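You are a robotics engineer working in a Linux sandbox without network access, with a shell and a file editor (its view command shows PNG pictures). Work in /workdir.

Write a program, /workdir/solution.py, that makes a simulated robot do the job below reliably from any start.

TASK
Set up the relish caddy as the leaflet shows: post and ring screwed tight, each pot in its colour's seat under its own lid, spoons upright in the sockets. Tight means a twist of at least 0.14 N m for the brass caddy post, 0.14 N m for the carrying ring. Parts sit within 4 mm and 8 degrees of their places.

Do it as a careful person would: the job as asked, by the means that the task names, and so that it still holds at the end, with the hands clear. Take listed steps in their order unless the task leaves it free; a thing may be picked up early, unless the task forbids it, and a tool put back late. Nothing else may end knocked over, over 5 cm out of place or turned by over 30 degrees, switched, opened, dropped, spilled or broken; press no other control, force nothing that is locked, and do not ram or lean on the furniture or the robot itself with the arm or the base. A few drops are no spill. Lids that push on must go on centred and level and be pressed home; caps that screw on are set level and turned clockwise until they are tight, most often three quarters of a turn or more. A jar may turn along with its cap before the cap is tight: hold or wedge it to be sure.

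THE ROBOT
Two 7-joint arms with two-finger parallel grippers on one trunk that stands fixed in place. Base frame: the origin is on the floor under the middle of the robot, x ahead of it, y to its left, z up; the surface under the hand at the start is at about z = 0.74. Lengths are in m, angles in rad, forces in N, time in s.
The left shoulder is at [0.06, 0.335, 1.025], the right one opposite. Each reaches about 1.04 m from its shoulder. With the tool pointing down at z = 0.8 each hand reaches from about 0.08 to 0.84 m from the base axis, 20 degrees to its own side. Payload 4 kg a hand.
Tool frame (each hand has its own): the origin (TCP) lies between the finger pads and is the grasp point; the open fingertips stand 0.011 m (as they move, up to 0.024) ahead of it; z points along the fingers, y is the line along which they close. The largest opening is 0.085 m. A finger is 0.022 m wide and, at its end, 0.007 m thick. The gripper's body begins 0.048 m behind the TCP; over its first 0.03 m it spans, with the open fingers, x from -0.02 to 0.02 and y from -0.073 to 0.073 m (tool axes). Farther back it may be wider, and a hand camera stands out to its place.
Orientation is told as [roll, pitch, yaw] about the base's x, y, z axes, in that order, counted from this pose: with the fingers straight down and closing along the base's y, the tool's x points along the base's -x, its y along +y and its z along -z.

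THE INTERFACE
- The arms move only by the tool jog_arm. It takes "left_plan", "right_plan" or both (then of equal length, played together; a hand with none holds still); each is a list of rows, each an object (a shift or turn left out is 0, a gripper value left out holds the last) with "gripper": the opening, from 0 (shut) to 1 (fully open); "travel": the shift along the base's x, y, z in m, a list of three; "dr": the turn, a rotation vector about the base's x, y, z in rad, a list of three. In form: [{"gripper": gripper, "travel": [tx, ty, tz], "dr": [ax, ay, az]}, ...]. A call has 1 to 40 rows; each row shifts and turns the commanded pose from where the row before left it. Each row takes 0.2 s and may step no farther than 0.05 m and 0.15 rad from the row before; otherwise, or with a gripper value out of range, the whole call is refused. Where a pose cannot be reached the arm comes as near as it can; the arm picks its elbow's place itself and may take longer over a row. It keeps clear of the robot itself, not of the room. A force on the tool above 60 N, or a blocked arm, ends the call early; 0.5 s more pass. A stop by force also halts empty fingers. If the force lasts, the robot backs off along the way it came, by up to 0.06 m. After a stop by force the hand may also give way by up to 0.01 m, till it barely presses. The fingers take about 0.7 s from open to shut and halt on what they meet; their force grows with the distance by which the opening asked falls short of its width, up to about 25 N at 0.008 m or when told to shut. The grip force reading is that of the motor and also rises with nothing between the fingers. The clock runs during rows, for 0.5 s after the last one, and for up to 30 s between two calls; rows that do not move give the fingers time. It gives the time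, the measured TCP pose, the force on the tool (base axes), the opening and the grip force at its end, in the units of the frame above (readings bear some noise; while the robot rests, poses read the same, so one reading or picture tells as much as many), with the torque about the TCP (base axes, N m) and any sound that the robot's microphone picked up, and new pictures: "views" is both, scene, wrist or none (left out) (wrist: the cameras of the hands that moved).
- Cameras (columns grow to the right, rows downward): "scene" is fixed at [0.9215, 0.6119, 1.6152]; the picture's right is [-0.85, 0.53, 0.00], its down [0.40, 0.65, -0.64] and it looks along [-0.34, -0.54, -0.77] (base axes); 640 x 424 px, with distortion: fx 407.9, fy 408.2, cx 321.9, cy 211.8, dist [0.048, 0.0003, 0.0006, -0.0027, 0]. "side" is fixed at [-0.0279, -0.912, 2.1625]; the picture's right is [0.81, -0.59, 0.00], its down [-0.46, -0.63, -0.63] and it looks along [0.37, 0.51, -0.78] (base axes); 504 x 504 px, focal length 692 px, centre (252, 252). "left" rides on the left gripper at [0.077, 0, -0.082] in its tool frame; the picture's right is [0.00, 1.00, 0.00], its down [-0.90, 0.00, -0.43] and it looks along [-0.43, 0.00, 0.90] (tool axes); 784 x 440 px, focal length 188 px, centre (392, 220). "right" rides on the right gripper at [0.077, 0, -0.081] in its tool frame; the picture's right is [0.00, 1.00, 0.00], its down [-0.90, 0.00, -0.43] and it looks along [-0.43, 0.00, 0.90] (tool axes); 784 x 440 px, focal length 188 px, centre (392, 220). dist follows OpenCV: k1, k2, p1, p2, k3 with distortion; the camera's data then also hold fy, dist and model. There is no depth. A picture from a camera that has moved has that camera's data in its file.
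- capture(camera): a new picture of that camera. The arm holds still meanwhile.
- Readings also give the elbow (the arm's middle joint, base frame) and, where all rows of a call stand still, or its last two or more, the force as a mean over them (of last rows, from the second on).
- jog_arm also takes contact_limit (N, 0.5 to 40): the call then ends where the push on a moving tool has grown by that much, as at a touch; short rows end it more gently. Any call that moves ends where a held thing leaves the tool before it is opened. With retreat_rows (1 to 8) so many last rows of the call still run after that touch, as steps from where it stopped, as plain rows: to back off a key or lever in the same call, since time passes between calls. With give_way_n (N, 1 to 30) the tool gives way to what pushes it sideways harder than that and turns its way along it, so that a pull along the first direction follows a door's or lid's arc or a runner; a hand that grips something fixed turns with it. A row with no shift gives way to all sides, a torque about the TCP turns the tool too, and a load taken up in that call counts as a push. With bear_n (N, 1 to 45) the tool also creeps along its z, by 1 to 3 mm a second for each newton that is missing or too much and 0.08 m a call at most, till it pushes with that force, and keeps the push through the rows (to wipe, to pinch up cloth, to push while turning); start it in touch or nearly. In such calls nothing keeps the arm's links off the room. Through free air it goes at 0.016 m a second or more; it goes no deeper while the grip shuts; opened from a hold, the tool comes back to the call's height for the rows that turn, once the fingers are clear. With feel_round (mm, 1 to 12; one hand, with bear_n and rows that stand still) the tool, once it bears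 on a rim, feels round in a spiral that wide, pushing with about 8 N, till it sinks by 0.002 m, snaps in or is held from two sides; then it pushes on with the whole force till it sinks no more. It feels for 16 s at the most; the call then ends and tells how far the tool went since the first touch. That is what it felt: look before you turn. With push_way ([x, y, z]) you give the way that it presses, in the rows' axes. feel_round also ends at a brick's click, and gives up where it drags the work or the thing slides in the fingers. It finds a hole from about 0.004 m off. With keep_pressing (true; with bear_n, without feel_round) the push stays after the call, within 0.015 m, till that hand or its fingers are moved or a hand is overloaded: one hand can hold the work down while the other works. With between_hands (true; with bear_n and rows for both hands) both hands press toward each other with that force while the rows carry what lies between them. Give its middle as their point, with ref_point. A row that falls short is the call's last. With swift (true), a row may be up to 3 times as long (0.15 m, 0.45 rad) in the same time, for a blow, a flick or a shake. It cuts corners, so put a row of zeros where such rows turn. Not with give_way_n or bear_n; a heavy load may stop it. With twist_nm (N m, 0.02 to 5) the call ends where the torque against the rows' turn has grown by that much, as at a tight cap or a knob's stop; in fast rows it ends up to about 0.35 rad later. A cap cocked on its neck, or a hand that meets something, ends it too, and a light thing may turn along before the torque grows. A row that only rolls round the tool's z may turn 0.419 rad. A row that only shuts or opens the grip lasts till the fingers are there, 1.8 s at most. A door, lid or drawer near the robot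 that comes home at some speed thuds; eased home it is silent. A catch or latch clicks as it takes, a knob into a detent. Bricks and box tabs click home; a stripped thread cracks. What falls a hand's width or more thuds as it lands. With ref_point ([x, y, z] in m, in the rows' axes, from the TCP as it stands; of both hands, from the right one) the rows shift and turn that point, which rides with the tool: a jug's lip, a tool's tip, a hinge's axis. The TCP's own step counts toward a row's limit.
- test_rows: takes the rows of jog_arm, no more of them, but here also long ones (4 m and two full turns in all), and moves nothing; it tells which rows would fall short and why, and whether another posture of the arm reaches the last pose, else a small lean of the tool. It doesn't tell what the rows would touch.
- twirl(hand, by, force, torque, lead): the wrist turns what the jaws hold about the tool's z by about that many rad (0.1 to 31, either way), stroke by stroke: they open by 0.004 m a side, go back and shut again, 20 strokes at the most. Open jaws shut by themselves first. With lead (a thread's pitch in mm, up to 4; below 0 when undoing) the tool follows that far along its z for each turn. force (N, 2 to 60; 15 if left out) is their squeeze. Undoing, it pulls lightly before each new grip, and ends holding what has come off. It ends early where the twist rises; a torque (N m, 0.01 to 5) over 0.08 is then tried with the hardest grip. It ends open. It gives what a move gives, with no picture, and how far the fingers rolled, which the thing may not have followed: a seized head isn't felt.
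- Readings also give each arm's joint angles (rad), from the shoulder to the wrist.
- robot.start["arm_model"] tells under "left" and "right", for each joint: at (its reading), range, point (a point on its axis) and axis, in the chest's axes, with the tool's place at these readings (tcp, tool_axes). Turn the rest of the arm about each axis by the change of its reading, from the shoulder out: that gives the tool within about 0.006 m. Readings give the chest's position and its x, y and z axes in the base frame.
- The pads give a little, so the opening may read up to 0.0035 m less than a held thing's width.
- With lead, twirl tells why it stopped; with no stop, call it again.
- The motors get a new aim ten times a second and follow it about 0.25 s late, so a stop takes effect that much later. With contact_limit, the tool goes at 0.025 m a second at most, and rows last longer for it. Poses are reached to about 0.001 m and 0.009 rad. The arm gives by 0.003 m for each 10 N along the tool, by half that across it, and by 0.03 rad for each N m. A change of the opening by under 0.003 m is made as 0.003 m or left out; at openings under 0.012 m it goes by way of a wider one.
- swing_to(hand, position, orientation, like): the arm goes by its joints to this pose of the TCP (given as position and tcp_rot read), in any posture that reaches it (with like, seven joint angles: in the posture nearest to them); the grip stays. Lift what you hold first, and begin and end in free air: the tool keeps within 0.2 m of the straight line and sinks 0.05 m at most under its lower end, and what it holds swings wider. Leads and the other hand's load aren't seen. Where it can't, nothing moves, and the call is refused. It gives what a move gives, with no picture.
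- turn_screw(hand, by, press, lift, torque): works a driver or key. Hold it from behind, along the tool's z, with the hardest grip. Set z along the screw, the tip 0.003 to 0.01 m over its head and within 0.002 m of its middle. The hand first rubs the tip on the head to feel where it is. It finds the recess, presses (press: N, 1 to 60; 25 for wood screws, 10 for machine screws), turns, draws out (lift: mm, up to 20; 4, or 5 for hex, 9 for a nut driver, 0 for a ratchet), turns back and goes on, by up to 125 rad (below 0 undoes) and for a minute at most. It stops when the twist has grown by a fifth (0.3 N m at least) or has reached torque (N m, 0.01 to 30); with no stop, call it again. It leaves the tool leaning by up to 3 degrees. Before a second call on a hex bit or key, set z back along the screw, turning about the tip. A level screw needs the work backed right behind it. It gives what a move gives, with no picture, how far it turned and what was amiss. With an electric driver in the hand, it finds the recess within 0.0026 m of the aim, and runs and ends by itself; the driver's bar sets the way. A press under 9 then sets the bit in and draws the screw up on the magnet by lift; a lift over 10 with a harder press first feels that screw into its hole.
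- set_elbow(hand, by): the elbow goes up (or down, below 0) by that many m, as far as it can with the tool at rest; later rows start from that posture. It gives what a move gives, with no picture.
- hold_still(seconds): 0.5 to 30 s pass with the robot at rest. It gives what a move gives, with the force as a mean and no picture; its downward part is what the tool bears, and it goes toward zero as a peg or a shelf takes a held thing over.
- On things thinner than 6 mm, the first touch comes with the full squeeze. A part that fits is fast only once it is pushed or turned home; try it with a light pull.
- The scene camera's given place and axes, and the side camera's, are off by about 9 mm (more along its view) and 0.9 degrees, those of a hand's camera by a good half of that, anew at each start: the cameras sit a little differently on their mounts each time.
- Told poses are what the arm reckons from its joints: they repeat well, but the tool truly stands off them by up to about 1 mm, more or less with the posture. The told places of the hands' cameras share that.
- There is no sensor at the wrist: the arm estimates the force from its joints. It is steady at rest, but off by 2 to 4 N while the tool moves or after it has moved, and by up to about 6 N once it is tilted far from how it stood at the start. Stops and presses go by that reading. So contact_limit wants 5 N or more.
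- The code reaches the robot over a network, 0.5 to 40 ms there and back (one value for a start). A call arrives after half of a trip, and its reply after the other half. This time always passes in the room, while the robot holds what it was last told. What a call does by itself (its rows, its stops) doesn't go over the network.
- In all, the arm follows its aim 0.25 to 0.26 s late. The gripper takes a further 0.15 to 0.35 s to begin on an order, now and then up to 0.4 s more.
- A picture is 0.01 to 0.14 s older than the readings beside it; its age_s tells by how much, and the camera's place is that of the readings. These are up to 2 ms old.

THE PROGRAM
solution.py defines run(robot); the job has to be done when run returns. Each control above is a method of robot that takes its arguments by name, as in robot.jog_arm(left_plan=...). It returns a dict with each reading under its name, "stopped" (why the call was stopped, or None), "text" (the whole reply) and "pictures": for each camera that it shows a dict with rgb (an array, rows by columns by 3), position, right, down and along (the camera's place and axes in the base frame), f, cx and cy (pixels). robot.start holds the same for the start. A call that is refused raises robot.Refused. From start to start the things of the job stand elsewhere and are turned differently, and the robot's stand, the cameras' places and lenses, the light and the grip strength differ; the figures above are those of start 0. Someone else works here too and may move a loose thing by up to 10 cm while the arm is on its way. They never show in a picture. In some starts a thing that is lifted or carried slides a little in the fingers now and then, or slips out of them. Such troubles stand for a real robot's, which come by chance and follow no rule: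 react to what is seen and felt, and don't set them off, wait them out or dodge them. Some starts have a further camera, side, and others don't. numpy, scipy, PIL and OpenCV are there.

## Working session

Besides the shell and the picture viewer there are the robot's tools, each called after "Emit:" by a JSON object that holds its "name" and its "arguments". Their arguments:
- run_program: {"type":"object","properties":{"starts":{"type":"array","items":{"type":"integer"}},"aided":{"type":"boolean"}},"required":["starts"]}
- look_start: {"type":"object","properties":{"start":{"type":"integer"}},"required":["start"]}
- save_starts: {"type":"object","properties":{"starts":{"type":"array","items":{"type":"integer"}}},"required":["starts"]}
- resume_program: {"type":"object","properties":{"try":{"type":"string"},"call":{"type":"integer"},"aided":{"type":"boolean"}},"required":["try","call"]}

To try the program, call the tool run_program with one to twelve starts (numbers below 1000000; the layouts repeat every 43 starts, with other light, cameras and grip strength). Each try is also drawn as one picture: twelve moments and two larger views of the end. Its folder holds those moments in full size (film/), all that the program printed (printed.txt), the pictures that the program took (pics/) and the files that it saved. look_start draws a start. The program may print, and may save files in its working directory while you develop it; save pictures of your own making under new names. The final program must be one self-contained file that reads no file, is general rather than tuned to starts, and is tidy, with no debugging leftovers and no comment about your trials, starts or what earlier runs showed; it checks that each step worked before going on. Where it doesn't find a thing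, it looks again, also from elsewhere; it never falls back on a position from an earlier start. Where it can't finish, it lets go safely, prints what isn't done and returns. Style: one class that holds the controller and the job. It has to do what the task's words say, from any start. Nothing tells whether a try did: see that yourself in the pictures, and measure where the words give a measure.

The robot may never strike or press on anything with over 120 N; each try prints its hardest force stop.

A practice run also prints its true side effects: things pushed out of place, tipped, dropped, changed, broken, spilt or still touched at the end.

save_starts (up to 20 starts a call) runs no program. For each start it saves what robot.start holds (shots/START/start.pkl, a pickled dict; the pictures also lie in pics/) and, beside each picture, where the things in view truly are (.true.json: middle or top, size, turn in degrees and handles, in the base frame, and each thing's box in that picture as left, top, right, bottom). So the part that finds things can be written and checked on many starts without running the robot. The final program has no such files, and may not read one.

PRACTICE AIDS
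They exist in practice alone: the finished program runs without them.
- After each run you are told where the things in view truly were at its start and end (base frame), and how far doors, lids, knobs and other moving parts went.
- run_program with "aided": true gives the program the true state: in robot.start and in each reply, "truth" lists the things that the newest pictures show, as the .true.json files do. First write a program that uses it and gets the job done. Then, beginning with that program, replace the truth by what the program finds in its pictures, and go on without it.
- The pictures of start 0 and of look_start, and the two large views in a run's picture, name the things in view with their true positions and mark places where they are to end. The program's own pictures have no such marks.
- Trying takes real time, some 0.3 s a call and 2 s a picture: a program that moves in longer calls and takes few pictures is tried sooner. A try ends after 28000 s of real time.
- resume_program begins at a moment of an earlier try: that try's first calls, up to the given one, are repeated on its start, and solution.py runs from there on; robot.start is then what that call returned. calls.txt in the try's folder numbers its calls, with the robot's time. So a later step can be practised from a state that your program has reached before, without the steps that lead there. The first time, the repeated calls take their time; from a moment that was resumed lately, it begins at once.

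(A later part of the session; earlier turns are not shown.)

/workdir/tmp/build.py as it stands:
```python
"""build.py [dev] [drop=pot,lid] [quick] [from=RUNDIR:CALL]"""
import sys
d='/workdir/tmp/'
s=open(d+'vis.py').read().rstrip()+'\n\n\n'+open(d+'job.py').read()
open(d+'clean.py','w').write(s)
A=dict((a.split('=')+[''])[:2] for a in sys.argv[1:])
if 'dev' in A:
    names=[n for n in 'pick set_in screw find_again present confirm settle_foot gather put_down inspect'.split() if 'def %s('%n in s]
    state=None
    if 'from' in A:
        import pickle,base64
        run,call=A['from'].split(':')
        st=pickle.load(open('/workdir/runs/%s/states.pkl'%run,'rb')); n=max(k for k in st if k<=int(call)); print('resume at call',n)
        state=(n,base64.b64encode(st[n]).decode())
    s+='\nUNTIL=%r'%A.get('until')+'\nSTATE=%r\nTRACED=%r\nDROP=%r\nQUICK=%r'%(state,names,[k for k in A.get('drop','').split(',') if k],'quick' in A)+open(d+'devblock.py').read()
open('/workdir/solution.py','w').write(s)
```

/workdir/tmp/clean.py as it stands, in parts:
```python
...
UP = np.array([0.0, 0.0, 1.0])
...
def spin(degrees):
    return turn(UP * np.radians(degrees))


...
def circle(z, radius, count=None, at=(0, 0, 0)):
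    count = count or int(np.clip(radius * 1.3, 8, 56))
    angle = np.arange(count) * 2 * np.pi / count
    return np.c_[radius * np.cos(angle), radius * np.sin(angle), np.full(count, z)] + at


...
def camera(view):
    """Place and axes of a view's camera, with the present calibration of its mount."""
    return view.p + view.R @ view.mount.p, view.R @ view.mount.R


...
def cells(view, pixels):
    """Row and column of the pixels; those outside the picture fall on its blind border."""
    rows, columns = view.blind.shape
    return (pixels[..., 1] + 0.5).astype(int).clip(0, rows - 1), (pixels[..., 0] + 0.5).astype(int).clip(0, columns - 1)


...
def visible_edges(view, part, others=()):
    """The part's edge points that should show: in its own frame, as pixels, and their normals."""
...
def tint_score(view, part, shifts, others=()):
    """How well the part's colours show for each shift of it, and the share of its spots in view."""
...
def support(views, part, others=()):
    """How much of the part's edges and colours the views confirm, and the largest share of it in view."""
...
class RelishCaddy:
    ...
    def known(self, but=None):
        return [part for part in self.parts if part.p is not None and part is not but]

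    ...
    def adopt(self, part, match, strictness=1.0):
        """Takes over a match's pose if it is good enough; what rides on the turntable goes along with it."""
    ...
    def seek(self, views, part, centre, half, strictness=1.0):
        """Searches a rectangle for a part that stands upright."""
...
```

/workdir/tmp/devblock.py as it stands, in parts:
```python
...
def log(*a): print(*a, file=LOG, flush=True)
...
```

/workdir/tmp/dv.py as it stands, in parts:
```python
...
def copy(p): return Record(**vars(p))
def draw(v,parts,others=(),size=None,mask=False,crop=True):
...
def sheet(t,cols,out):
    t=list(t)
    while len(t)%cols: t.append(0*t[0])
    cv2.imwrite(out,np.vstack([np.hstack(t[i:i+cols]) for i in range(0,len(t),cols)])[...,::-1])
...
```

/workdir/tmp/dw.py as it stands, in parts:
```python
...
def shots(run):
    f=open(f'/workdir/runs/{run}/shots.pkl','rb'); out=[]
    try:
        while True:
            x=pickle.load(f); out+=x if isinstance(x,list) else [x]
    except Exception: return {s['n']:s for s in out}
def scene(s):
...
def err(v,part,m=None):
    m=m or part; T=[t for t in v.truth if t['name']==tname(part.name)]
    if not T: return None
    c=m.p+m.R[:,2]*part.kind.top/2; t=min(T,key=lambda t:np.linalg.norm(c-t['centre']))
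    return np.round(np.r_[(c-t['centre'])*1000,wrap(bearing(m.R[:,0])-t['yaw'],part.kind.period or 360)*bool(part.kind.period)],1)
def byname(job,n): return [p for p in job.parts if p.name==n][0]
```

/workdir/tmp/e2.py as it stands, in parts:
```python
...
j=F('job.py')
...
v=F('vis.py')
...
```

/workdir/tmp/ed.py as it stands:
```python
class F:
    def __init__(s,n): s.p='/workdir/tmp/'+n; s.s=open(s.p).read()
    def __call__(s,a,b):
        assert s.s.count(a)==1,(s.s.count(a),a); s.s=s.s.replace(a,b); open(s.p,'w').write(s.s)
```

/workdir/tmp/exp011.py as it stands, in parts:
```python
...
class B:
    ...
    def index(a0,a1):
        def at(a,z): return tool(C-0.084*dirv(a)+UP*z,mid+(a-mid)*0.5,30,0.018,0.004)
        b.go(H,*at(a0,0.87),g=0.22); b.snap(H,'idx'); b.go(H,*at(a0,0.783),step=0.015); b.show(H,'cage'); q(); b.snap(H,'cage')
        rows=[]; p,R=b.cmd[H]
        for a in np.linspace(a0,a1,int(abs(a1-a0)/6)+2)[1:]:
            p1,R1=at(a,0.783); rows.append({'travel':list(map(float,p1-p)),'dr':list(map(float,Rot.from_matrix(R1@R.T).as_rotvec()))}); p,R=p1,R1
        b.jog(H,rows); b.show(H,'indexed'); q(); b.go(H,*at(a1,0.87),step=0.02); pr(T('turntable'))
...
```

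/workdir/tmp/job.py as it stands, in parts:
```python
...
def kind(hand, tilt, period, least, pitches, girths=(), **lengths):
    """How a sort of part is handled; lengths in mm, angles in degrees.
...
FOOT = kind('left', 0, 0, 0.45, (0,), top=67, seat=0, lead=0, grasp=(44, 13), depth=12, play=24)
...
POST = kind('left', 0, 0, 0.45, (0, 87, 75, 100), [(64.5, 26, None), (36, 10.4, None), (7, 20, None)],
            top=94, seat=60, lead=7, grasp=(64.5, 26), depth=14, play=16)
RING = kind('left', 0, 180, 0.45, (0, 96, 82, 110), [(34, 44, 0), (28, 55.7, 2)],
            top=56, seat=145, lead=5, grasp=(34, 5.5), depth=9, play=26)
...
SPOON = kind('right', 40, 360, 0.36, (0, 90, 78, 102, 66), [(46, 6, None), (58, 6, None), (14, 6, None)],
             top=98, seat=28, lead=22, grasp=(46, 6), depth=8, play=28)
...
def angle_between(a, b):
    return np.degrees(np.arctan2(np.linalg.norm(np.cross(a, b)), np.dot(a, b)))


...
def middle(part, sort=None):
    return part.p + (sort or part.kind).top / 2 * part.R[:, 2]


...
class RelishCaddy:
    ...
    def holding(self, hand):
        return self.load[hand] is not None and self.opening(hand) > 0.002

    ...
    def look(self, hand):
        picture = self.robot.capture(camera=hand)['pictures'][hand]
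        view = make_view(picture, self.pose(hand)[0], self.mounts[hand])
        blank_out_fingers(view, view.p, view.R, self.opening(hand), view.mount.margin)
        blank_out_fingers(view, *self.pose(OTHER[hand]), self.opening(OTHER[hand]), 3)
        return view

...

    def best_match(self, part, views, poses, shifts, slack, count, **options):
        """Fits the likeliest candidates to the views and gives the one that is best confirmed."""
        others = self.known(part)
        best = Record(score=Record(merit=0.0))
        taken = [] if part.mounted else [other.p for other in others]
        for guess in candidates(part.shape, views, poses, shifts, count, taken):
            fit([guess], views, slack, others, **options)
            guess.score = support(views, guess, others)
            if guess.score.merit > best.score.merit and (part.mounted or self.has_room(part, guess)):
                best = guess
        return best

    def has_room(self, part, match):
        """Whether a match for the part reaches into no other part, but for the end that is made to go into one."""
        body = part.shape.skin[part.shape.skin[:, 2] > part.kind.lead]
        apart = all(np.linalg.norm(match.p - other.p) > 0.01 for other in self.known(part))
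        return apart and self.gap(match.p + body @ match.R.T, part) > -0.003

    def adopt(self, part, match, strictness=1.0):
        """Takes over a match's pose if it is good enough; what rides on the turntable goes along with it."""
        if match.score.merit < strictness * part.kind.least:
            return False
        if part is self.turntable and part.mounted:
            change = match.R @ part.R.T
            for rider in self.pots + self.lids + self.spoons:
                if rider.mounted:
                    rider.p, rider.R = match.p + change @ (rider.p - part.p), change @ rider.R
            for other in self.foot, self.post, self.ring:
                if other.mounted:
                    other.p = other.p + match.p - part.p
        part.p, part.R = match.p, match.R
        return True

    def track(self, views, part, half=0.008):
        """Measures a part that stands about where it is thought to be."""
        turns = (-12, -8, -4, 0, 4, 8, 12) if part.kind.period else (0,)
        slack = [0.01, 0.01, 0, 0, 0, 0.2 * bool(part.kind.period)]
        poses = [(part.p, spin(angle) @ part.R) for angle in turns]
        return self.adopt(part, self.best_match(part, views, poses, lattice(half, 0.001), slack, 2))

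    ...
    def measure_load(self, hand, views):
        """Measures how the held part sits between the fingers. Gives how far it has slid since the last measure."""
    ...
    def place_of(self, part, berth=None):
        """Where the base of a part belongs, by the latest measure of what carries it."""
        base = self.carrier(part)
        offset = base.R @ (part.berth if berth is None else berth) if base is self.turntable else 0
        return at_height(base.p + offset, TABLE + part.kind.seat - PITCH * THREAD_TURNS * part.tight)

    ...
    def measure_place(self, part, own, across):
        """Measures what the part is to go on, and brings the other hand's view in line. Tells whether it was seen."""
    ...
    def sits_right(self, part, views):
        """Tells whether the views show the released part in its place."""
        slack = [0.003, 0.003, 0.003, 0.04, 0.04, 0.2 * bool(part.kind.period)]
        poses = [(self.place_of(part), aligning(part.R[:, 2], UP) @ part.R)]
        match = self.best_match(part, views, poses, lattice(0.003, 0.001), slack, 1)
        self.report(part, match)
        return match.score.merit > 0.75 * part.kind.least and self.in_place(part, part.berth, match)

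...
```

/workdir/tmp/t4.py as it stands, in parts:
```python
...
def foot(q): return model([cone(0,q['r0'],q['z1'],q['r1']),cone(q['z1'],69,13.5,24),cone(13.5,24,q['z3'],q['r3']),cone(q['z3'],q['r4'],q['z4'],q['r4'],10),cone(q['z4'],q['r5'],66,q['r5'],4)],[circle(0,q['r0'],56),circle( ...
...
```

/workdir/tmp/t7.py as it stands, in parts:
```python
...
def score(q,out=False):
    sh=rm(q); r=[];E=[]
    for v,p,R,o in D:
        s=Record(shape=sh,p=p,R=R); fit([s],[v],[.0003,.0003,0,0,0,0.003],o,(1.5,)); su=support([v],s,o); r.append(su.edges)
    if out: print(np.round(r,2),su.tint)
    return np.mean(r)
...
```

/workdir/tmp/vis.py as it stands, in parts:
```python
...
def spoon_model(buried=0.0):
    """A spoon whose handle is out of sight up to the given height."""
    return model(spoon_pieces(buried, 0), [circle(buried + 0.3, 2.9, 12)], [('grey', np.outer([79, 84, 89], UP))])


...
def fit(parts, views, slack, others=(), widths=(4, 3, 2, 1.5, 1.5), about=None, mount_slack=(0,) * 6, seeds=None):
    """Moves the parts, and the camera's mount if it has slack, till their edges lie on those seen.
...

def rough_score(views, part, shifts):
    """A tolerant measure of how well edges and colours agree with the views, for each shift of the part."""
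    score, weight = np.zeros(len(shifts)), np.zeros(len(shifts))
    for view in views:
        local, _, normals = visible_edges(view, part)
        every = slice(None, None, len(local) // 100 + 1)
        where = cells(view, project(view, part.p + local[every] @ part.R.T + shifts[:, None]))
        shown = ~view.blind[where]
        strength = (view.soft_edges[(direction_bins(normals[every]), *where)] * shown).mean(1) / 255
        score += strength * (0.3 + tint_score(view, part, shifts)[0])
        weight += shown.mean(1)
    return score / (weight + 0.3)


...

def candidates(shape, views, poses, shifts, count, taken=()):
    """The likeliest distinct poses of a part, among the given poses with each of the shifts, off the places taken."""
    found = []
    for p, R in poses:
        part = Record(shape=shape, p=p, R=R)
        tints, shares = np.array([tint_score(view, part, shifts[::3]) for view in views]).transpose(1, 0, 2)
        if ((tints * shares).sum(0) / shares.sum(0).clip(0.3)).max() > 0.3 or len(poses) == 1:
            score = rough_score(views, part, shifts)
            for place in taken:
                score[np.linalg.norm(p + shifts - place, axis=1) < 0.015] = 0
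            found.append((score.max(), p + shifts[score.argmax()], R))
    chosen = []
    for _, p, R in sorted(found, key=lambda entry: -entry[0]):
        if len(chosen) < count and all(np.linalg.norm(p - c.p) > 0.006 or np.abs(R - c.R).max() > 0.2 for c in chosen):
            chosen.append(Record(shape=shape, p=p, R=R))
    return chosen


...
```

```bash
cd /workdir/tmp; cat dv.py; cat > t12.py <<'E'
from dw import *
ims=[]
for run,n,name in (('019_start10',163,'green pot'),('019_start11',113,'ring'),('019_start12',119,'ring')):
    S=shots(run); job,v=scene(S[n]); part=byname(job,name); sc=support([v],part,job.known()); print(sc, err(v,part))
    ims.append(v.rgb[100:356,242:542]); 
    im=cv2.resize(v.rgb,None,fx=2,fy=2,interpolation=cv2.INTER_CUBIC)
    _,px,_=visible_edges(v,part,job.known())
    im2=im.copy()
    for q in px:
        cv2.circle(im2,tuple(np.int32(q*2+.5)),1,(255,0,0) if v.blind[cells(v,q)] else (255,0,255),-1)
    ims[-1]=np.hstack([im[200:712,484:1084],im2[200:712,484:1084]])
cv2.imwrite('a.png',np.vstack(ims)[...,::-1])
E
python3 t12.py
```

```text
import sys,pickle,time; sys.path.insert(0,'/workdir/tmp')
from vis import *
SH={'caddy foot':foot_model(),'caddy turntable':turntable_model(),'brass caddy post':post_model(),'carrying ring':ring_model(),'relish spoon':spoon_model()}
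for c in COLOURS: SH[c+' relish pot']=pot_model(c); SH[c+' pot lid']=lid_model(c)
HT={'caddy foot':.067,'caddy turntable':.035,'brass caddy post':.094,'carrying ring':.055,'relish spoon':.098}
def newmount(): return Record(p=MOUNT_PLACE.copy(),R=MOUNT_AXES.copy(),margin=15)
def load(run,mounts=None,mode='tcp'):
    mounts=mounts or {h:newmount() for h in('left','right')}; V=[]
    for p in pickle.load(open(f'/workdir/runs/{run}/shots.pkl','rb')):
        h=p['cam']
        if h not in mounts: V.append(None); continue
        v=make_view(p,np.array(p['read'][h+'_position']),p['read'][h+'_opening'],mounts[h])
        if mode=='cam': v.p=np.array(p['position'])-v.R@MOUNT_PLACE
        v.rgb=p['rgb']; v.tag=p['tag']; v.h=h; v.truth=p['truth']; V.append(v)
    return V,mounts
def tparts(v):
    return [Record(name=t['name'],shape=SH[t['name']],p=np.r_[t['centre'][:2],t['foot_top_z'][0]],R=spin(t['yaw'])) for t in v.truth if t['name'] in SH]
def copy(p): return Record(**vars(p))
def draw(v,parts,others=(),size=None,mask=False,crop=True):
    U=[visible_edges(v,p,others)[1] for p in parts]; u=np.vstack(U); u=u[~v.blind[cells(v,u)]]
    if crop and len(u):
        c=(u.min(0)+u.max(0))/2; h=(u.max(0)-u.min(0)).max()/2+8; k=size/(2*h); M=np.array([[k,0,size/2-k*c[0]],[0,k,size/2-k*c[1]]]); sz=(size,size)
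    else: M=np.array([[1.,0,0],[0,1,0]]); sz=(784,356) if not crop else (size,size)
    im=v.rgb.copy()
    if mask: im[v.blind]=im[v.blind]*0.7+np.array([0,0,70])
    im=cv2.warpAffine(im,M,sz,flags=cv2.INTER_CUBIC); im=(255*(im/255.)**.7).astype(np.uint8)
    for p in u: cv2.circle(im,tuple(np.round((M@[*p,1])*16).astype(int)),18 if crop else 8,(255,0,255),-1,cv2.LINE_AA,4)
    return im
def sheet(t,cols,out):
    t=list(t)
    while len(t)%cols: t.append(0*t[0])
    cv2.imwrite(out,np.vstack([np.hstack(t[i:i+cols]) for i in range(0,len(t),cols)])[...,::-1])
RUNS=['012_start%d'%s for s in(103,118,49,58,138,175)]
def mstr(m): return str(np.round((m.p-MOUNT_PLACE)*1000,1))+str(np.round(np.degrees(Rotation.from_matrix(m.R@MOUNT_AXES.T).as_rotvec()),2))
namespace(edges=np.float64(0.647961688665128), tint=np.float64(0.7162352941176471), share=np.float64(0.7816091954022989), merit=np.float64(0.647961688665128)) [ 0.9 -1.1  0.7  0. ]
namespace(edges=np.float64(0.5716548172743637), tint=np.float64(0.9866666666666666), share=np.float64(0.21428571428571427), merit=np.float64(0.3756588799231532)) [ 0.3 -0.2  0.1  0.4]
namespace(edges=np.float64(0.6182199429838972), tint=np.float64(0.9882352941176471), share=np.float64(0.26785714285714285), merit=np.float64(0.5387345217431104)) [-0.2  0.5  0.5  0.3]
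```

View /workdir/tmp/a.png

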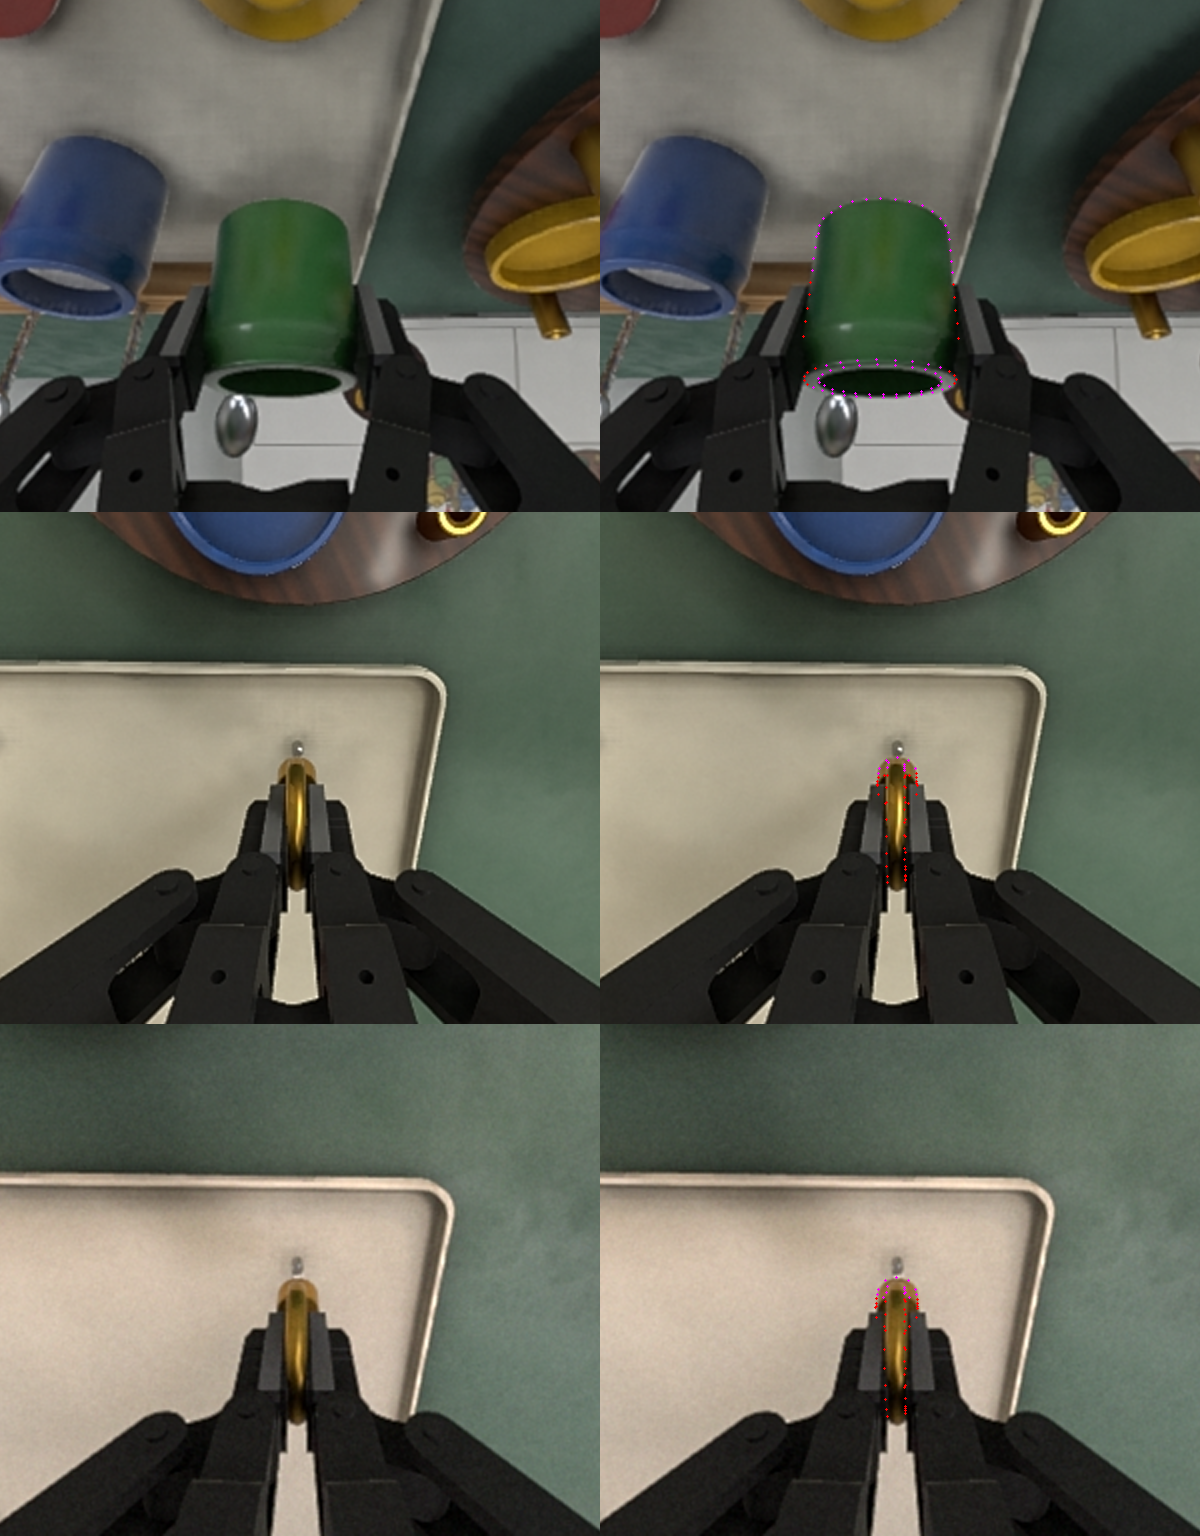

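```bash
cd /workdir/tmp; grep -h -E "turntable" ../runs/019_start*/log.txt | awk '$1>440' | grep -E "track|seek" | awk '{print $3,$5,$6,$NF}' | sort -k3 | head -30 | tr '\n' ';'; cat > t12.py <<'E'
from dw import *
ims=[]
for run,n in (('019_start10',478),('019_start11',500),('019_start12',516)):
    S=shots(run); job,v=scene(S[n]); part=job.turntable; sc=support([v],part,job.known()); print(sc, err(v,part))
    im=cv2.resize(v.rgb,None,fx=2,fy=2,interpolation=cv2.INTER_CUBIC)
    _,px,_=visible_edges(v,part,job.known())
    im2=im.copy()
    for q in px:
        cv2.circle(im2,tuple(np.int32(q*2+.5)),1,(255,0,0) if v.blind[cells(v,q)] else (255,0,255),-1)
    ims.append(np.hstack([im[160:600,434:1134],im2[160:600,434:1134]]))
cv2.imwrite('a.png',np.vstack(ims)[...,::-1])
E
python3 t12.py
```

```text
track NOT 0.29/0.80/0.48 7.1;track NOT 0.32/0.80/0.48 6.2;track NOT 0.33/0.80/0.48 3.8;track NOT 0.34/0.93/0.44 11.7;track ok 0.37/0.80/0.48 3.4;track ok 0.39/0.80/0.48 -2.8;track ok 0.41/0.80/0.38 -1.4;seek ok 0.41/0.80/0.56 0.0;seek ok 0.41/0.80/0.56 0.6;track ok 0.43/0.80/0.51 0.6;track ok 0.43/0.80/0.51 1.1;track ok 0.45/0.80/0.49 -0.4;track ok 0.46/0.80/0.50 -0.6;track ok 0.46/0.80/0.50 0.2;track ok 0.46/0.80/0.54 0.3;track ok 0.48/0.80/0.52 0.2;track ok 0.49/0.80/0.50 0.6;track ok 0.49/0.80/0.52 0.2;track ok 0.49/0.80/0.52 0.6;track ok 0.50/0.80/0.50 0.2;track ok 0.50/0.80/0.51 0.4;track ok 0.50/0.80/0.53 0.5;track ok 0.50/0.80/0.55 0.2;track ok 0.50/0.80/0.56 0.3;track ok 0.51/0.80/0.48 -1.6;track ok 0.51/0.80/0.51 -0.4;track ok 0.51/0.80/0.54 -0.1;track ok 0.52/0.80/0.47 0.3;track ok 0.52/0.80/0.50 0.3;track ok 0.52/0.80/0.51 0.9;namespace(edges=np.float64(0.44489811995103484), tint=np.float64(0.8), share=np.float64(0.5329949238578681), merit=np.float64(0.44489811995103484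)) [ 1.6 -1.7  0.5  0.3]
namespace(edges=np.float64(0.5315547375223999), tint=np.float64(0.8), share=np.float64(0.5303030303030303), merit=np.float64(0.5315547375223999)) [-0.8 -1.   0.5  0.2]Traceback (most recent call last):
  File "/workdir/tmp/t12.py", line 4, in <module>
    S=shots(run); job,v=scene(S[n]); part=job.turntable; sc=support([v],part,job.known()); print(sc, err(v,part))
                              ~^^^
KeyError: 516
```

View /workdir/tmp/a.png

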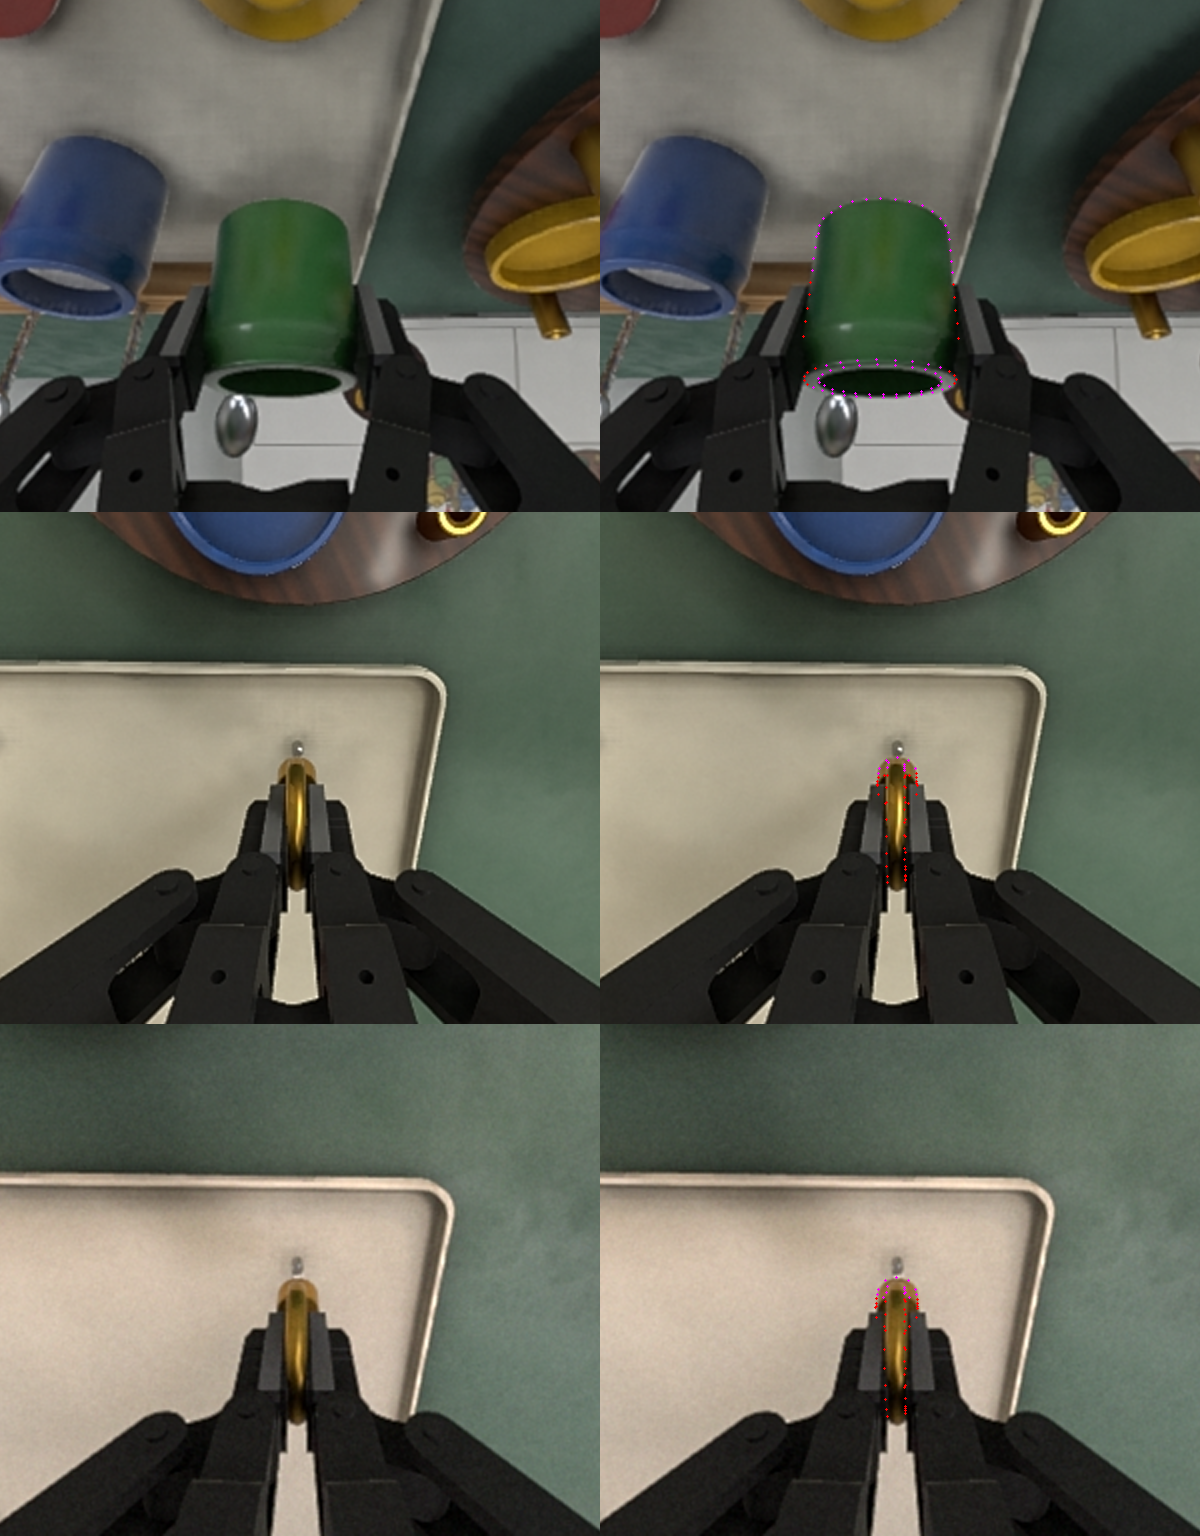

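```bash
cd /workdir/tmp; cat > t13.py <<'E'
from dw import *
import re,sys
R=[]
for s in (8,10,11,12,13):
    run='019_start%d'%s; S=shots(run); L=open('/workdir/runs/%s/log.txt'%run).read().split('inspect')[0]
    for n in [int(x) for x in re.findall(r'^(\d+) \d+s +track turntable',L,re.M)]:
        ks=[k for k in S if k<=n and S[k]['hand']=='right']
        if not ks or n<150: continue
        job,v=scene(S[ks[-1]]); T=job.turntable
        if len(sys.argv)>1 and n<int(sys.argv[1]): continue
        for o in job.parts[:4]: o.mounted=True
        ok=job.track([v],T); sc=support([v],T,job.known()); e=err(v,T)
        R.append([s,n,ok,sc.merit,*e])
R=np.array(R,float); print(len(R),'fail',(R[:,2]==0).sum(),'merit',np.percentile(R[:,3],[0,5,25,50]).round(2),'dyaw',np.percentile(abs(R[:,-1]),[50,90,97,100]))
np.set_printoptions(suppress=True)
print(R[(abs(R[:,-1])>1.0)|(R[:,2]==0)].round(2))
E
time python3 t13.py
cat > e3.py <<'E'
import sys; sys.path.insert(0,'/workdir/tmp')
from ed import F
v=F('vis.py'); j=F('job.py')
v('''def rough_score(views, part, shifts):''','''def rough_score(views, part, shifts, cover):''')
v("local, _, normals = visible_edges(view, part)\n        every","local, _, normals = visible_edges(view, part, cover)\n        if not len(local):\n            continue\n        every")
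v("def candidates(shape, views, poses, shifts, count, taken=()):","def candidates(shape, views, poses, shifts, count, cover, taken):")
v('''    """The likeliest distinct poses of a part, among the given poses with each of the shifts, off the places taken."""''',
'''    """The likeliest distinct poses of a part, among the given poses with each of the shifts.

    cover holds the parts that may hide some of it, taken the places at which other parts stand.
    """''')
v("score = rough_score(views, part, shifts)","score = rough_score(views, part, shifts, cover)")
a=j.s.index("    def best_match("); b=j.s.index("    def has_room")
j(j.s[a:b],'''    def best_match(self, part, views, poses, shifts, slack, count, **options):
        """Fits the likeliest candidates to the views and gives the one that is best confirmed."""
        best = Record(score=Record(merit=0.0))
        cover, taken = (self.known(part), []) if part.mounted else ([], [other.p for other in self.known(part)])
        for guess in candidates(part.shape, views, poses, shifts, count, cover, taken):
            fit([guess], views, slack, self.surroundings(part, guess), **options)
            guess.score = support(views, guess, self.surroundings(part, guess))
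            if guess.score.merit > best.score.merit and (part.mounted or self.has_room(part, guess)):
                best = guess
        return best

    def surroundings(self, part, match):
        """Copies of the other parts as they stand if this one is at the match: the turntable takes the caddy along."""
        others = [Record(**vars(other)) for other in self.known(part)]
        if part is self.turntable and part.mounted:
            change = match.R @ part.R.T
            for other in others:
                if other.mounted:
                    other.p = match.p + change @ (other.p - part.p)
                    other.R = other.R if other.kind in (FOOT, POST, RING) else change @ other.R
        return others

''')
a=j.s.index('''        """Takes over a match's pose'''); b=j.s.index("        part.p, part.R = match.p, match.R")
j(j.s[a:b],'''        """Takes over a match's pose if it is good enough."""
        if match.score.merit < strictness * part.kind.least:
            return False
        for other, moved in zip(self.known(part), self.surroundings(part, match)):
            other.p, other.R = moved.p, moved.R
''')
E
python3 e3.py; python3 build.py dev; time python3 t13.py
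```

```text
202 fail 4 merit [0.33 0.46 0.55 0.59] dyaw [0.3   0.6   1.294 3.4  ]
[[  8.   315.     1.     0.52   1.6   -0.2    0.5    1.4 ]
 [  8.   469.     1.     0.35   1.1    0.1    0.5    3.4 ]
 [ 10.   478.     0.     0.44   1.6   -1.7    0.5    0.3 ]
 [ 10.   486.     0.     0.33  -0.5    0.2    0.5    0.6 ]
 [ 10.   525.     1.     0.38   1.5   -1.8    0.5   -2.8 ]
 [ 11.   354.     1.     0.51   0.1   -0.4    0.5    1.6 ]
 [ 11.   459.     1.     0.5    0.    -0.6    0.5   -1.6 ]
 [ 11.   470.     1.     0.42   0.3    0.2    0.5    1.1 ]
 [ 11.   500.     0.     0.53  -0.8   -1.     0.5    0.2 ]
 [ 12.   298.     1.     0.4   -1.1    0.     0.5   -1.9 ]
 [ 12.   429.     1.     0.45  -1.7   -0.1    0.5   -1.3 ]
 [ 12.   516.     0.     0.48  -2.4    1.     0.5    0.2 ]]
202 fail 0 merit [0.42 0.49 0.55 0.6 ] dyaw [0.3 0.5 0.6 1.1]
[[ 10.   467.     1.     0.42   3.4   -1.     0.5   -1.1 ]]
real	0m53.343s
user	0m51.802s
sys	0m0.936s

real	1m6.664s
user	1m4.455s
sys	0m0.984s
```

```bash
cd /workdir/tmp; cat > t14.py <<'E'
from dw import *
import re,sys
rng=np.random.default_rng(0)
for s in (8,10,11):
    run='019_start%d'%s; S=shots(run); L=open('/workdir/runs/%s/log.txt'%run).read().split('inspect')[0]
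    ns=[int(x) for x in re.findall(r'^(\d+) \d+s +measure_load \w+ (?:pot|lid|\d) ',L,re.M)]
    ns=[n for n in ns if n in S and any(k in S and S[k]['hand']=='left' for k in (n-1,n-2))]
    for n in ns[1::3]:
        job,v=scene(S[n]); _,a=scene(S[[k for k in (n-1,n-2) if k in S][0]]); T=job.turntable
        for o in job.parts[:4]: o.mounted=True
        d=np.r_[rng.uniform(-.07,.07,2),0]
        job.adopt(T,Record(p=T.p+d,R=spin(rng.uniform(-40,40))@T.R,score=Record(merit=1)))
        t=time.time(); tr=job.track([v],T); ok=job.seek([v,a],T,T.p[:2],(.12,.12)); print(s,n,tr,ok,err(v,T),round(support([v,a],T,job.known()).merit,2),round(time.time()-t))
E
python3 t14.py
```

```text
8 205 False True [-0.3 -0.3 -0.5  0.4] 0.66 8
8 291 False True [-0.3 -0.5  0.5  0.4] 0.61 6
8 395 False True [ 0.1 -0.6  0.5  0.2] 0.57 8
8 469 False True [ 0.2 -0.9  0.5 -0.6] 0.52 9
8 514 False True [ 0.1 -0.6  0.5  0.5] 0.54 7
10 233 False True [ 1.7 -2.2 -0.5 -0.3] 0.49 6
10 320 False True [ 2.9 -1.4  0.5  1.6] 0.39 6
10 426 False True [ 1.1 -1.5  0.5  0.4] 0.47 5
10 486 False True [ 0.6 -1.1  0.5  0.8] 0.41 6
11 230 False True [-0.5 -0.5 -0.5  0.4] 0.66 8
11 318 False True [-0.5 -0.8  0.5  0.1] 0.58 7
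11 422 False True [ 0.1 -0.5  0.5  0.4] 0.61 7
11 500 False True [-0.2 -0.8  0.5  0. ] 0.55 7
```

```bash
cd /workdir/tmp; cat > t15.py <<'E'
from dw import *
import glob
alts={'now':np.vstack([circle(54,21,10),circle(10,10,3)]),
 'wall':np.vstack([circle(54,21,6),circle(42,20,7),circle(10,10,3)]),
 'wall2':np.vstack([circle(46,21,10),circle(15,16,4)]),
 'wall3':np.vstack([circle(50,21,8),circle(30,21,5)])}
R={}
for run in ['019_start8','019_start10','019_start11','019_start12','019_start13','017_start20','017_start27','017_start2']:
    S=shots(run)
    for n in sorted(S)[::2]:
        if n>330: break
        job,v=scene(S[n])
        if v.mount.margin>10 and n<30: pass
        for pot in job.pots:
            if pot.p is None or v.mount.margin>10: continue
            e=err(v,pot)
            if e is None or np.abs(e[:3]).max()>4: continue
            sc=support([v],pot,job.known())
            if sc.share<.6 or np.linalg.norm(pot.p-camera(v)[0])>.3: continue
            c=pot.name.split()[0]; row=[]
            for k,a in alts.items():
                pot.shape.tints=[(c,a*1e-3)]; row.append(tint_score(v,pot,np.zeros((1,3)),job.known())[0][0])
            R.setdefault(c,[]).append(row)
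for c,r in R.items(): print(c,len(r)); print(np.percentile(r,[1,5,25,50],axis=0).round(2))
E
python3 t15.py
```

```text
blue 76
[[0.55 0.6  0.67 0.62]
 [0.68 0.71 0.79 0.75]
 [0.85 0.77 0.87 0.83]
 [0.96 0.83 0.92 0.9 ]]
green 99
[[0.3  0.58 0.73 0.75]
 [0.48 0.63 0.79 0.81]
 [0.76 0.87 0.92 0.92]
 [0.92 0.96 0.97 0.97]]
red 64
[[0.61 0.7  0.71 0.7 ]
 [0.67 0.8  0.85 0.85]
 [0.87 0.92 0.91 0.94]
 [0.94 0.96 0.98 0.99]]
yellow 61
[[0.74 0.81 0.85 0.84]
 [0.78 0.93 0.92 0.95]
 [0.97 0.98 0.99 0.99]
 [0.99 0.99 0.99 0.99]]
```

```bash
cd /workdir/tmp; cat > e4.py <<'E'
import sys; sys.path.insert(0,'/workdir/tmp')
from ed import F
v=F('vis.py'); j=F('job.py')
v("np.vstack([circle(54, 21, 10), circle(10, 10, 3)])","np.vstack([circle(46, 21, 10), circle(15, 16, 4)])")
j("""        moved = slid.score.merit > max(kept.score.merit + 0.04, part.kind.least)
""","""        moved = slid.score.merit > max(kept.score.merit + 0.04, part.kind.least)
        self.both = kept, slid
""")
j("""            part.shape = spoon_model()
            return self.holding(hand)
        return self.holding(hand) and self.measure_load(hand, [self.look(hand)]) < 0.009
""","""            part.shape = spoon_model()
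        hidden_by_fingers = part.kind in (RING, SPOON)
        return self.holding(hand) and (hidden_by_fingers or self.measure_load(hand, [self.look(hand)]) < 0.009)
""")
E
python3 e4.py; python3 build.py dev; cat > t16.py <<'E'
from dw import *
import re,sys,glob
R=[]
for run in sys.argv[1:]:
    S=shots(run); L=open('/workdir/runs/%s/log.txt'%run).read().split('inspect')[0]
    for n,name in re.findall(r'^(\d+) \d+s +measure_load (.*?) (?:ok|NOT)',L,re.M):
        n=int(n)
        if n not in S: continue
        job,v=scene(S[n]); part=byname(job,name); hand=S[n]['hand']
        job.foot.mounted=True
        if part is not job.turntable: job.turntable.mounted=True
        views=[v]
        if n-1 in S and S[n-1]['hand']!=hand:
            a=scene(S[n-1])[1]; job.measure_place(part,v,a); views.append(a)
        elif part.kind in (RING,SPOON): continue
        e0=err(v,part); d=job.measure_load(hand,views); e=err(v,part); k,s=job.both
        if e is None: continue
        f=lambda m:'%.2f/%.2f/%.2f'%(m.score.edges,m.score.tint,m.score.share) if hasattr(m,'p') else '-'
        moved=hasattr(s,'p') and part.p is s.p
        R.append([len(views),k.score.merit,s.score.merit])
        if moved or np.abs(e[:3]).max()>3.3 or k.score.merit<.45: print(run,n,name,len(views),'MOVED' if moved else 'kept','d%.1f'%(d*1e3),f(k),f(s),e0[:3],e[:3])
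print(len(R))
E
(python3 t16.py 019_start8 019_start10 019_start11 017_start20 017_start2 > o1.txt 2>&1 &  python3 t16.py 019_start12 019_start13 017_start27 017_start32 017_start9 > o2.txt 2>&1; wait); cat o1.txt o2.txt
```

```text
019_start8 509 spoon 4 2 MOVED d12.5 0.65/0.80/0.36 0.79/0.89/0.52 [-3.4 -5.2 12.3] [-0.2 -1.4  0.8]
Traceback (most recent call last):
  File "/workdir/tmp/t16.py", line 5, in <module>
    S=shots(run); L=open('/workdir/runs/%s/log.txt'%run).read().split('inspect')[0]
                    ~~~~^^^^^^^^^^^^^^^^^^^^^^^^^^^^^^^^
FileNotFoundError: [Errno 2] No such file or directory: '/workdir/runs/017_start20/log.txt'
019_start12 506 spoon 1 2 kept d0.4 0.72/0.80/0.31 0.72/0.80/0.31 [-3.5  0.2 -0.1] [-3.5  0.4  0.2]
019_start12 535 spoon 2 2 kept d0.9 0.65/0.80/0.32 0.57/0.80/0.31 [-4.1  0.4 -0.3] [-3.8  1.   0.3]
Traceback (most recent call last):
  File "/workdir/tmp/t16.py", line 5, in <module>
    S=shots(run); L=open('/workdir/runs/%s/log.txt'%run).read().split('inspect')[0]
                    ~~~~^^^^^^^^^^^^^^^^^^^^^^^^^^^^^^^^
FileNotFoundError: [Errno 2] No such file or directory: '/workdir/runs/017_start27/log.txt'
```

```bash
cd /workdir/tmp; python3 - <<'E'
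import sys; sys.path.insert(0,'/workdir/tmp')
from ed import F
j=F('job.py'); j("        self.both = kept, slid\n","")
E
python3 build.py dev; cat > t17.py <<'E'
from dw import *
import re,sys,glob
for run in sys.argv[1:]:
    S=shots(run); L=open('/workdir/runs/%s/log.txt'%run).read()
    n0=int(re.search(r'^(\d+) \d+s inspect',L,re.M).group(1)); ks=[k for k in sorted(S) if k>n0][:6]
    print(run,ks,[S[k]['hand'][0] for k in ks])
    job,v=scene(S[ks[-1]]); views=[scene(S[k])[1] for k in ks[1:]]
    def rep(part,m):
        sc=m.score; print('   ',part.name,'%.2f/%.2f/%.2f'%(sc.edges,sc.tint,sc.share),np.round(1e3*(middle(m,part.kind)-job.place_of(part)-part.kind.top/2*UP),1),'%.1f'%angle_between(m.R[:,2],UP),end='')
    job.report=rep
    for p in job.lids+job.spoons: print('',job.sits_right(p,views))
    if run==sys.argv[1]:
        sheet([draw(v,job.lids+job.spoons,job.known(),500) for v in views],3,'a.png')
E
python3 t17.py 019_start8 019_start10 019_start11 019_start12 019_start13
```

```text
019_start8 [524, 525, 527, 530, 532, 534] ['r', 'r', 'r', 'l', 'l', 'l']
    yellow lid 0.68/0.98/1.00 [-1.1  2.7  0. ] 0.3 True
    blue lid 0.60/0.89/1.00 [-1.3 -0.2 -0. ] 0.6 True
    red lid 0.64/0.99/0.86 [ 2.5 -1.8 -0.4] 0.7 True
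    green lid 0.65/0.92/1.00 [ 3.1  1.4 -0.3] 0.2 True
    spoon 1 0.29/0.44/0.75 [-1.7  0.8  0.8] 1.7 False
    spoon 2 0.45/0.45/0.72 [-1.6 -0.9 -1.7] 2.1 True
    spoon 3 0.53/0.44/0.77 [-0.3 -3.   1.5] 4.1 True
    spoon 4 0.62/0.67/0.74 [ 0.  -0.4 -0.7] 0.4 True
019_start10 [557, 558, 560, 563, 565, 567] ['r', 'r', 'r', 'l', 'l', 'l']
    yellow lid 0.57/0.94/1.00 [-2.4  0.8  0.6] 0.3 True
    blue lid 0.51/0.91/1.00 [-1.5 -0.6  0.1] 1.6 True
    red lid 0.47/0.89/1.00 [-0.9 -1.1 -0.6] 2.0 True
    green lid 0.46/0.91/1.00 [-2.1 -0.4  1.3] 1.3 True
    spoon 1 0.27/0.58/0.72 [-2.9 -0.  -2.7] 1.2 False
    spoon 2 0.22/0.74/0.87 [-3.5  2.8 -0.4] 0.5 False
    spoon 3 0.49/0.57/0.72 [ 2.4  4.1 -0.4] 4.0 True
    spoon 4 0.54/0.80/0.75 [-0.7 -2.1 -0.5] 0.5 True
019_start11 [539, 540, 542, 545, 547, 549] ['r', 'r', 'r', 'l', 'l', 'l']
    yellow lid 0.68/0.96/1.00 [-0.   1.2  0.3] 0.5 True
    blue lid 0.62/0.85/1.00 [-0.5 -0.8  0.3] 0.7 True
    red lid 0.59/0.95/0.98 [ 2.1 -1.1  0.1] 1.0 True
    green lid 0.60/0.95/1.00 [3.4 1.3 0.4] 0.8 True
    spoon 1 0.55/0.51/0.74 [-0.7 -2.8 -0. ] 4.2 True
    spoon 2 0.55/0.62/0.75 [-0.9  3.5 -0.3] 4.3 True
    spoon 3 0.50/0.51/0.73 [1.  0.3 0.3] 0.4 True
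    spoon 4 0.56/0.69/0.74 [ 2.4  3.6 -1.3] 2.4 True
019_start12 [601, 602, 604, 607, 609, 611] ['r', 'r', 'r', 'l', 'l', 'l']
    yellow lid 0.60/0.92/1.00 [2.1 0.6 0.9] 1.1 True
    blue lid 0.51/0.90/1.00 [ 0.7 -0.8  1.6] 1.6 True
    red lid 0.54/0.87/1.00 [ 4.2 -3.4  1.1] 0.8 False
    green lid 0.54/0.93/1.00 [5.3 0.2 1.1] 1.2 False
    spoon 1 0.41/0.62/0.76 [3.9 1.5 1.1] 2.8 True
    spoon 2 0.35/0.59/0.74 [ 2.5  1.4 -1.2] 1.3 True
    spoon 3 0.49/0.54/0.77 [0.8 0.1 2.1] 1.1 True
    spoon 4 0.53/0.73/0.74 [ 1.2  3.3 -1.1] 2.2 True
019_start13 [533, 534, 536, 539, 541, 543] ['r', 'r', 'r', 'l', 'l', 'l']
    yellow lid 0.71/0.97/1.00 [-1.   1.2  0.4] 0.5 True
    blue lid 0.64/0.88/1.00 [-1.6 -0.4  0.2] 0.9 True
    red lid 0.64/0.99/0.86 [ 1.6 -2.1 -0.4] 1.1 True
    green lid 0.65/0.94/1.00 [1.9 0.9 0.1] 0.6 True
    spoon 1 0.56/0.55/0.74 [-3.5  0.1 -0.1] 4.4 True
    spoon 2 0.44/0.35/0.72 [-4.2  1.3 -0.3] 3.3 False
    spoon 3 0.57/0.52/0.75 [-1.1 -2.4 -0.2] 3.6 True
    spoon 4 0.60/0.74/0.74 [ 0.6  0.4 -1.1] 0.8 True
```

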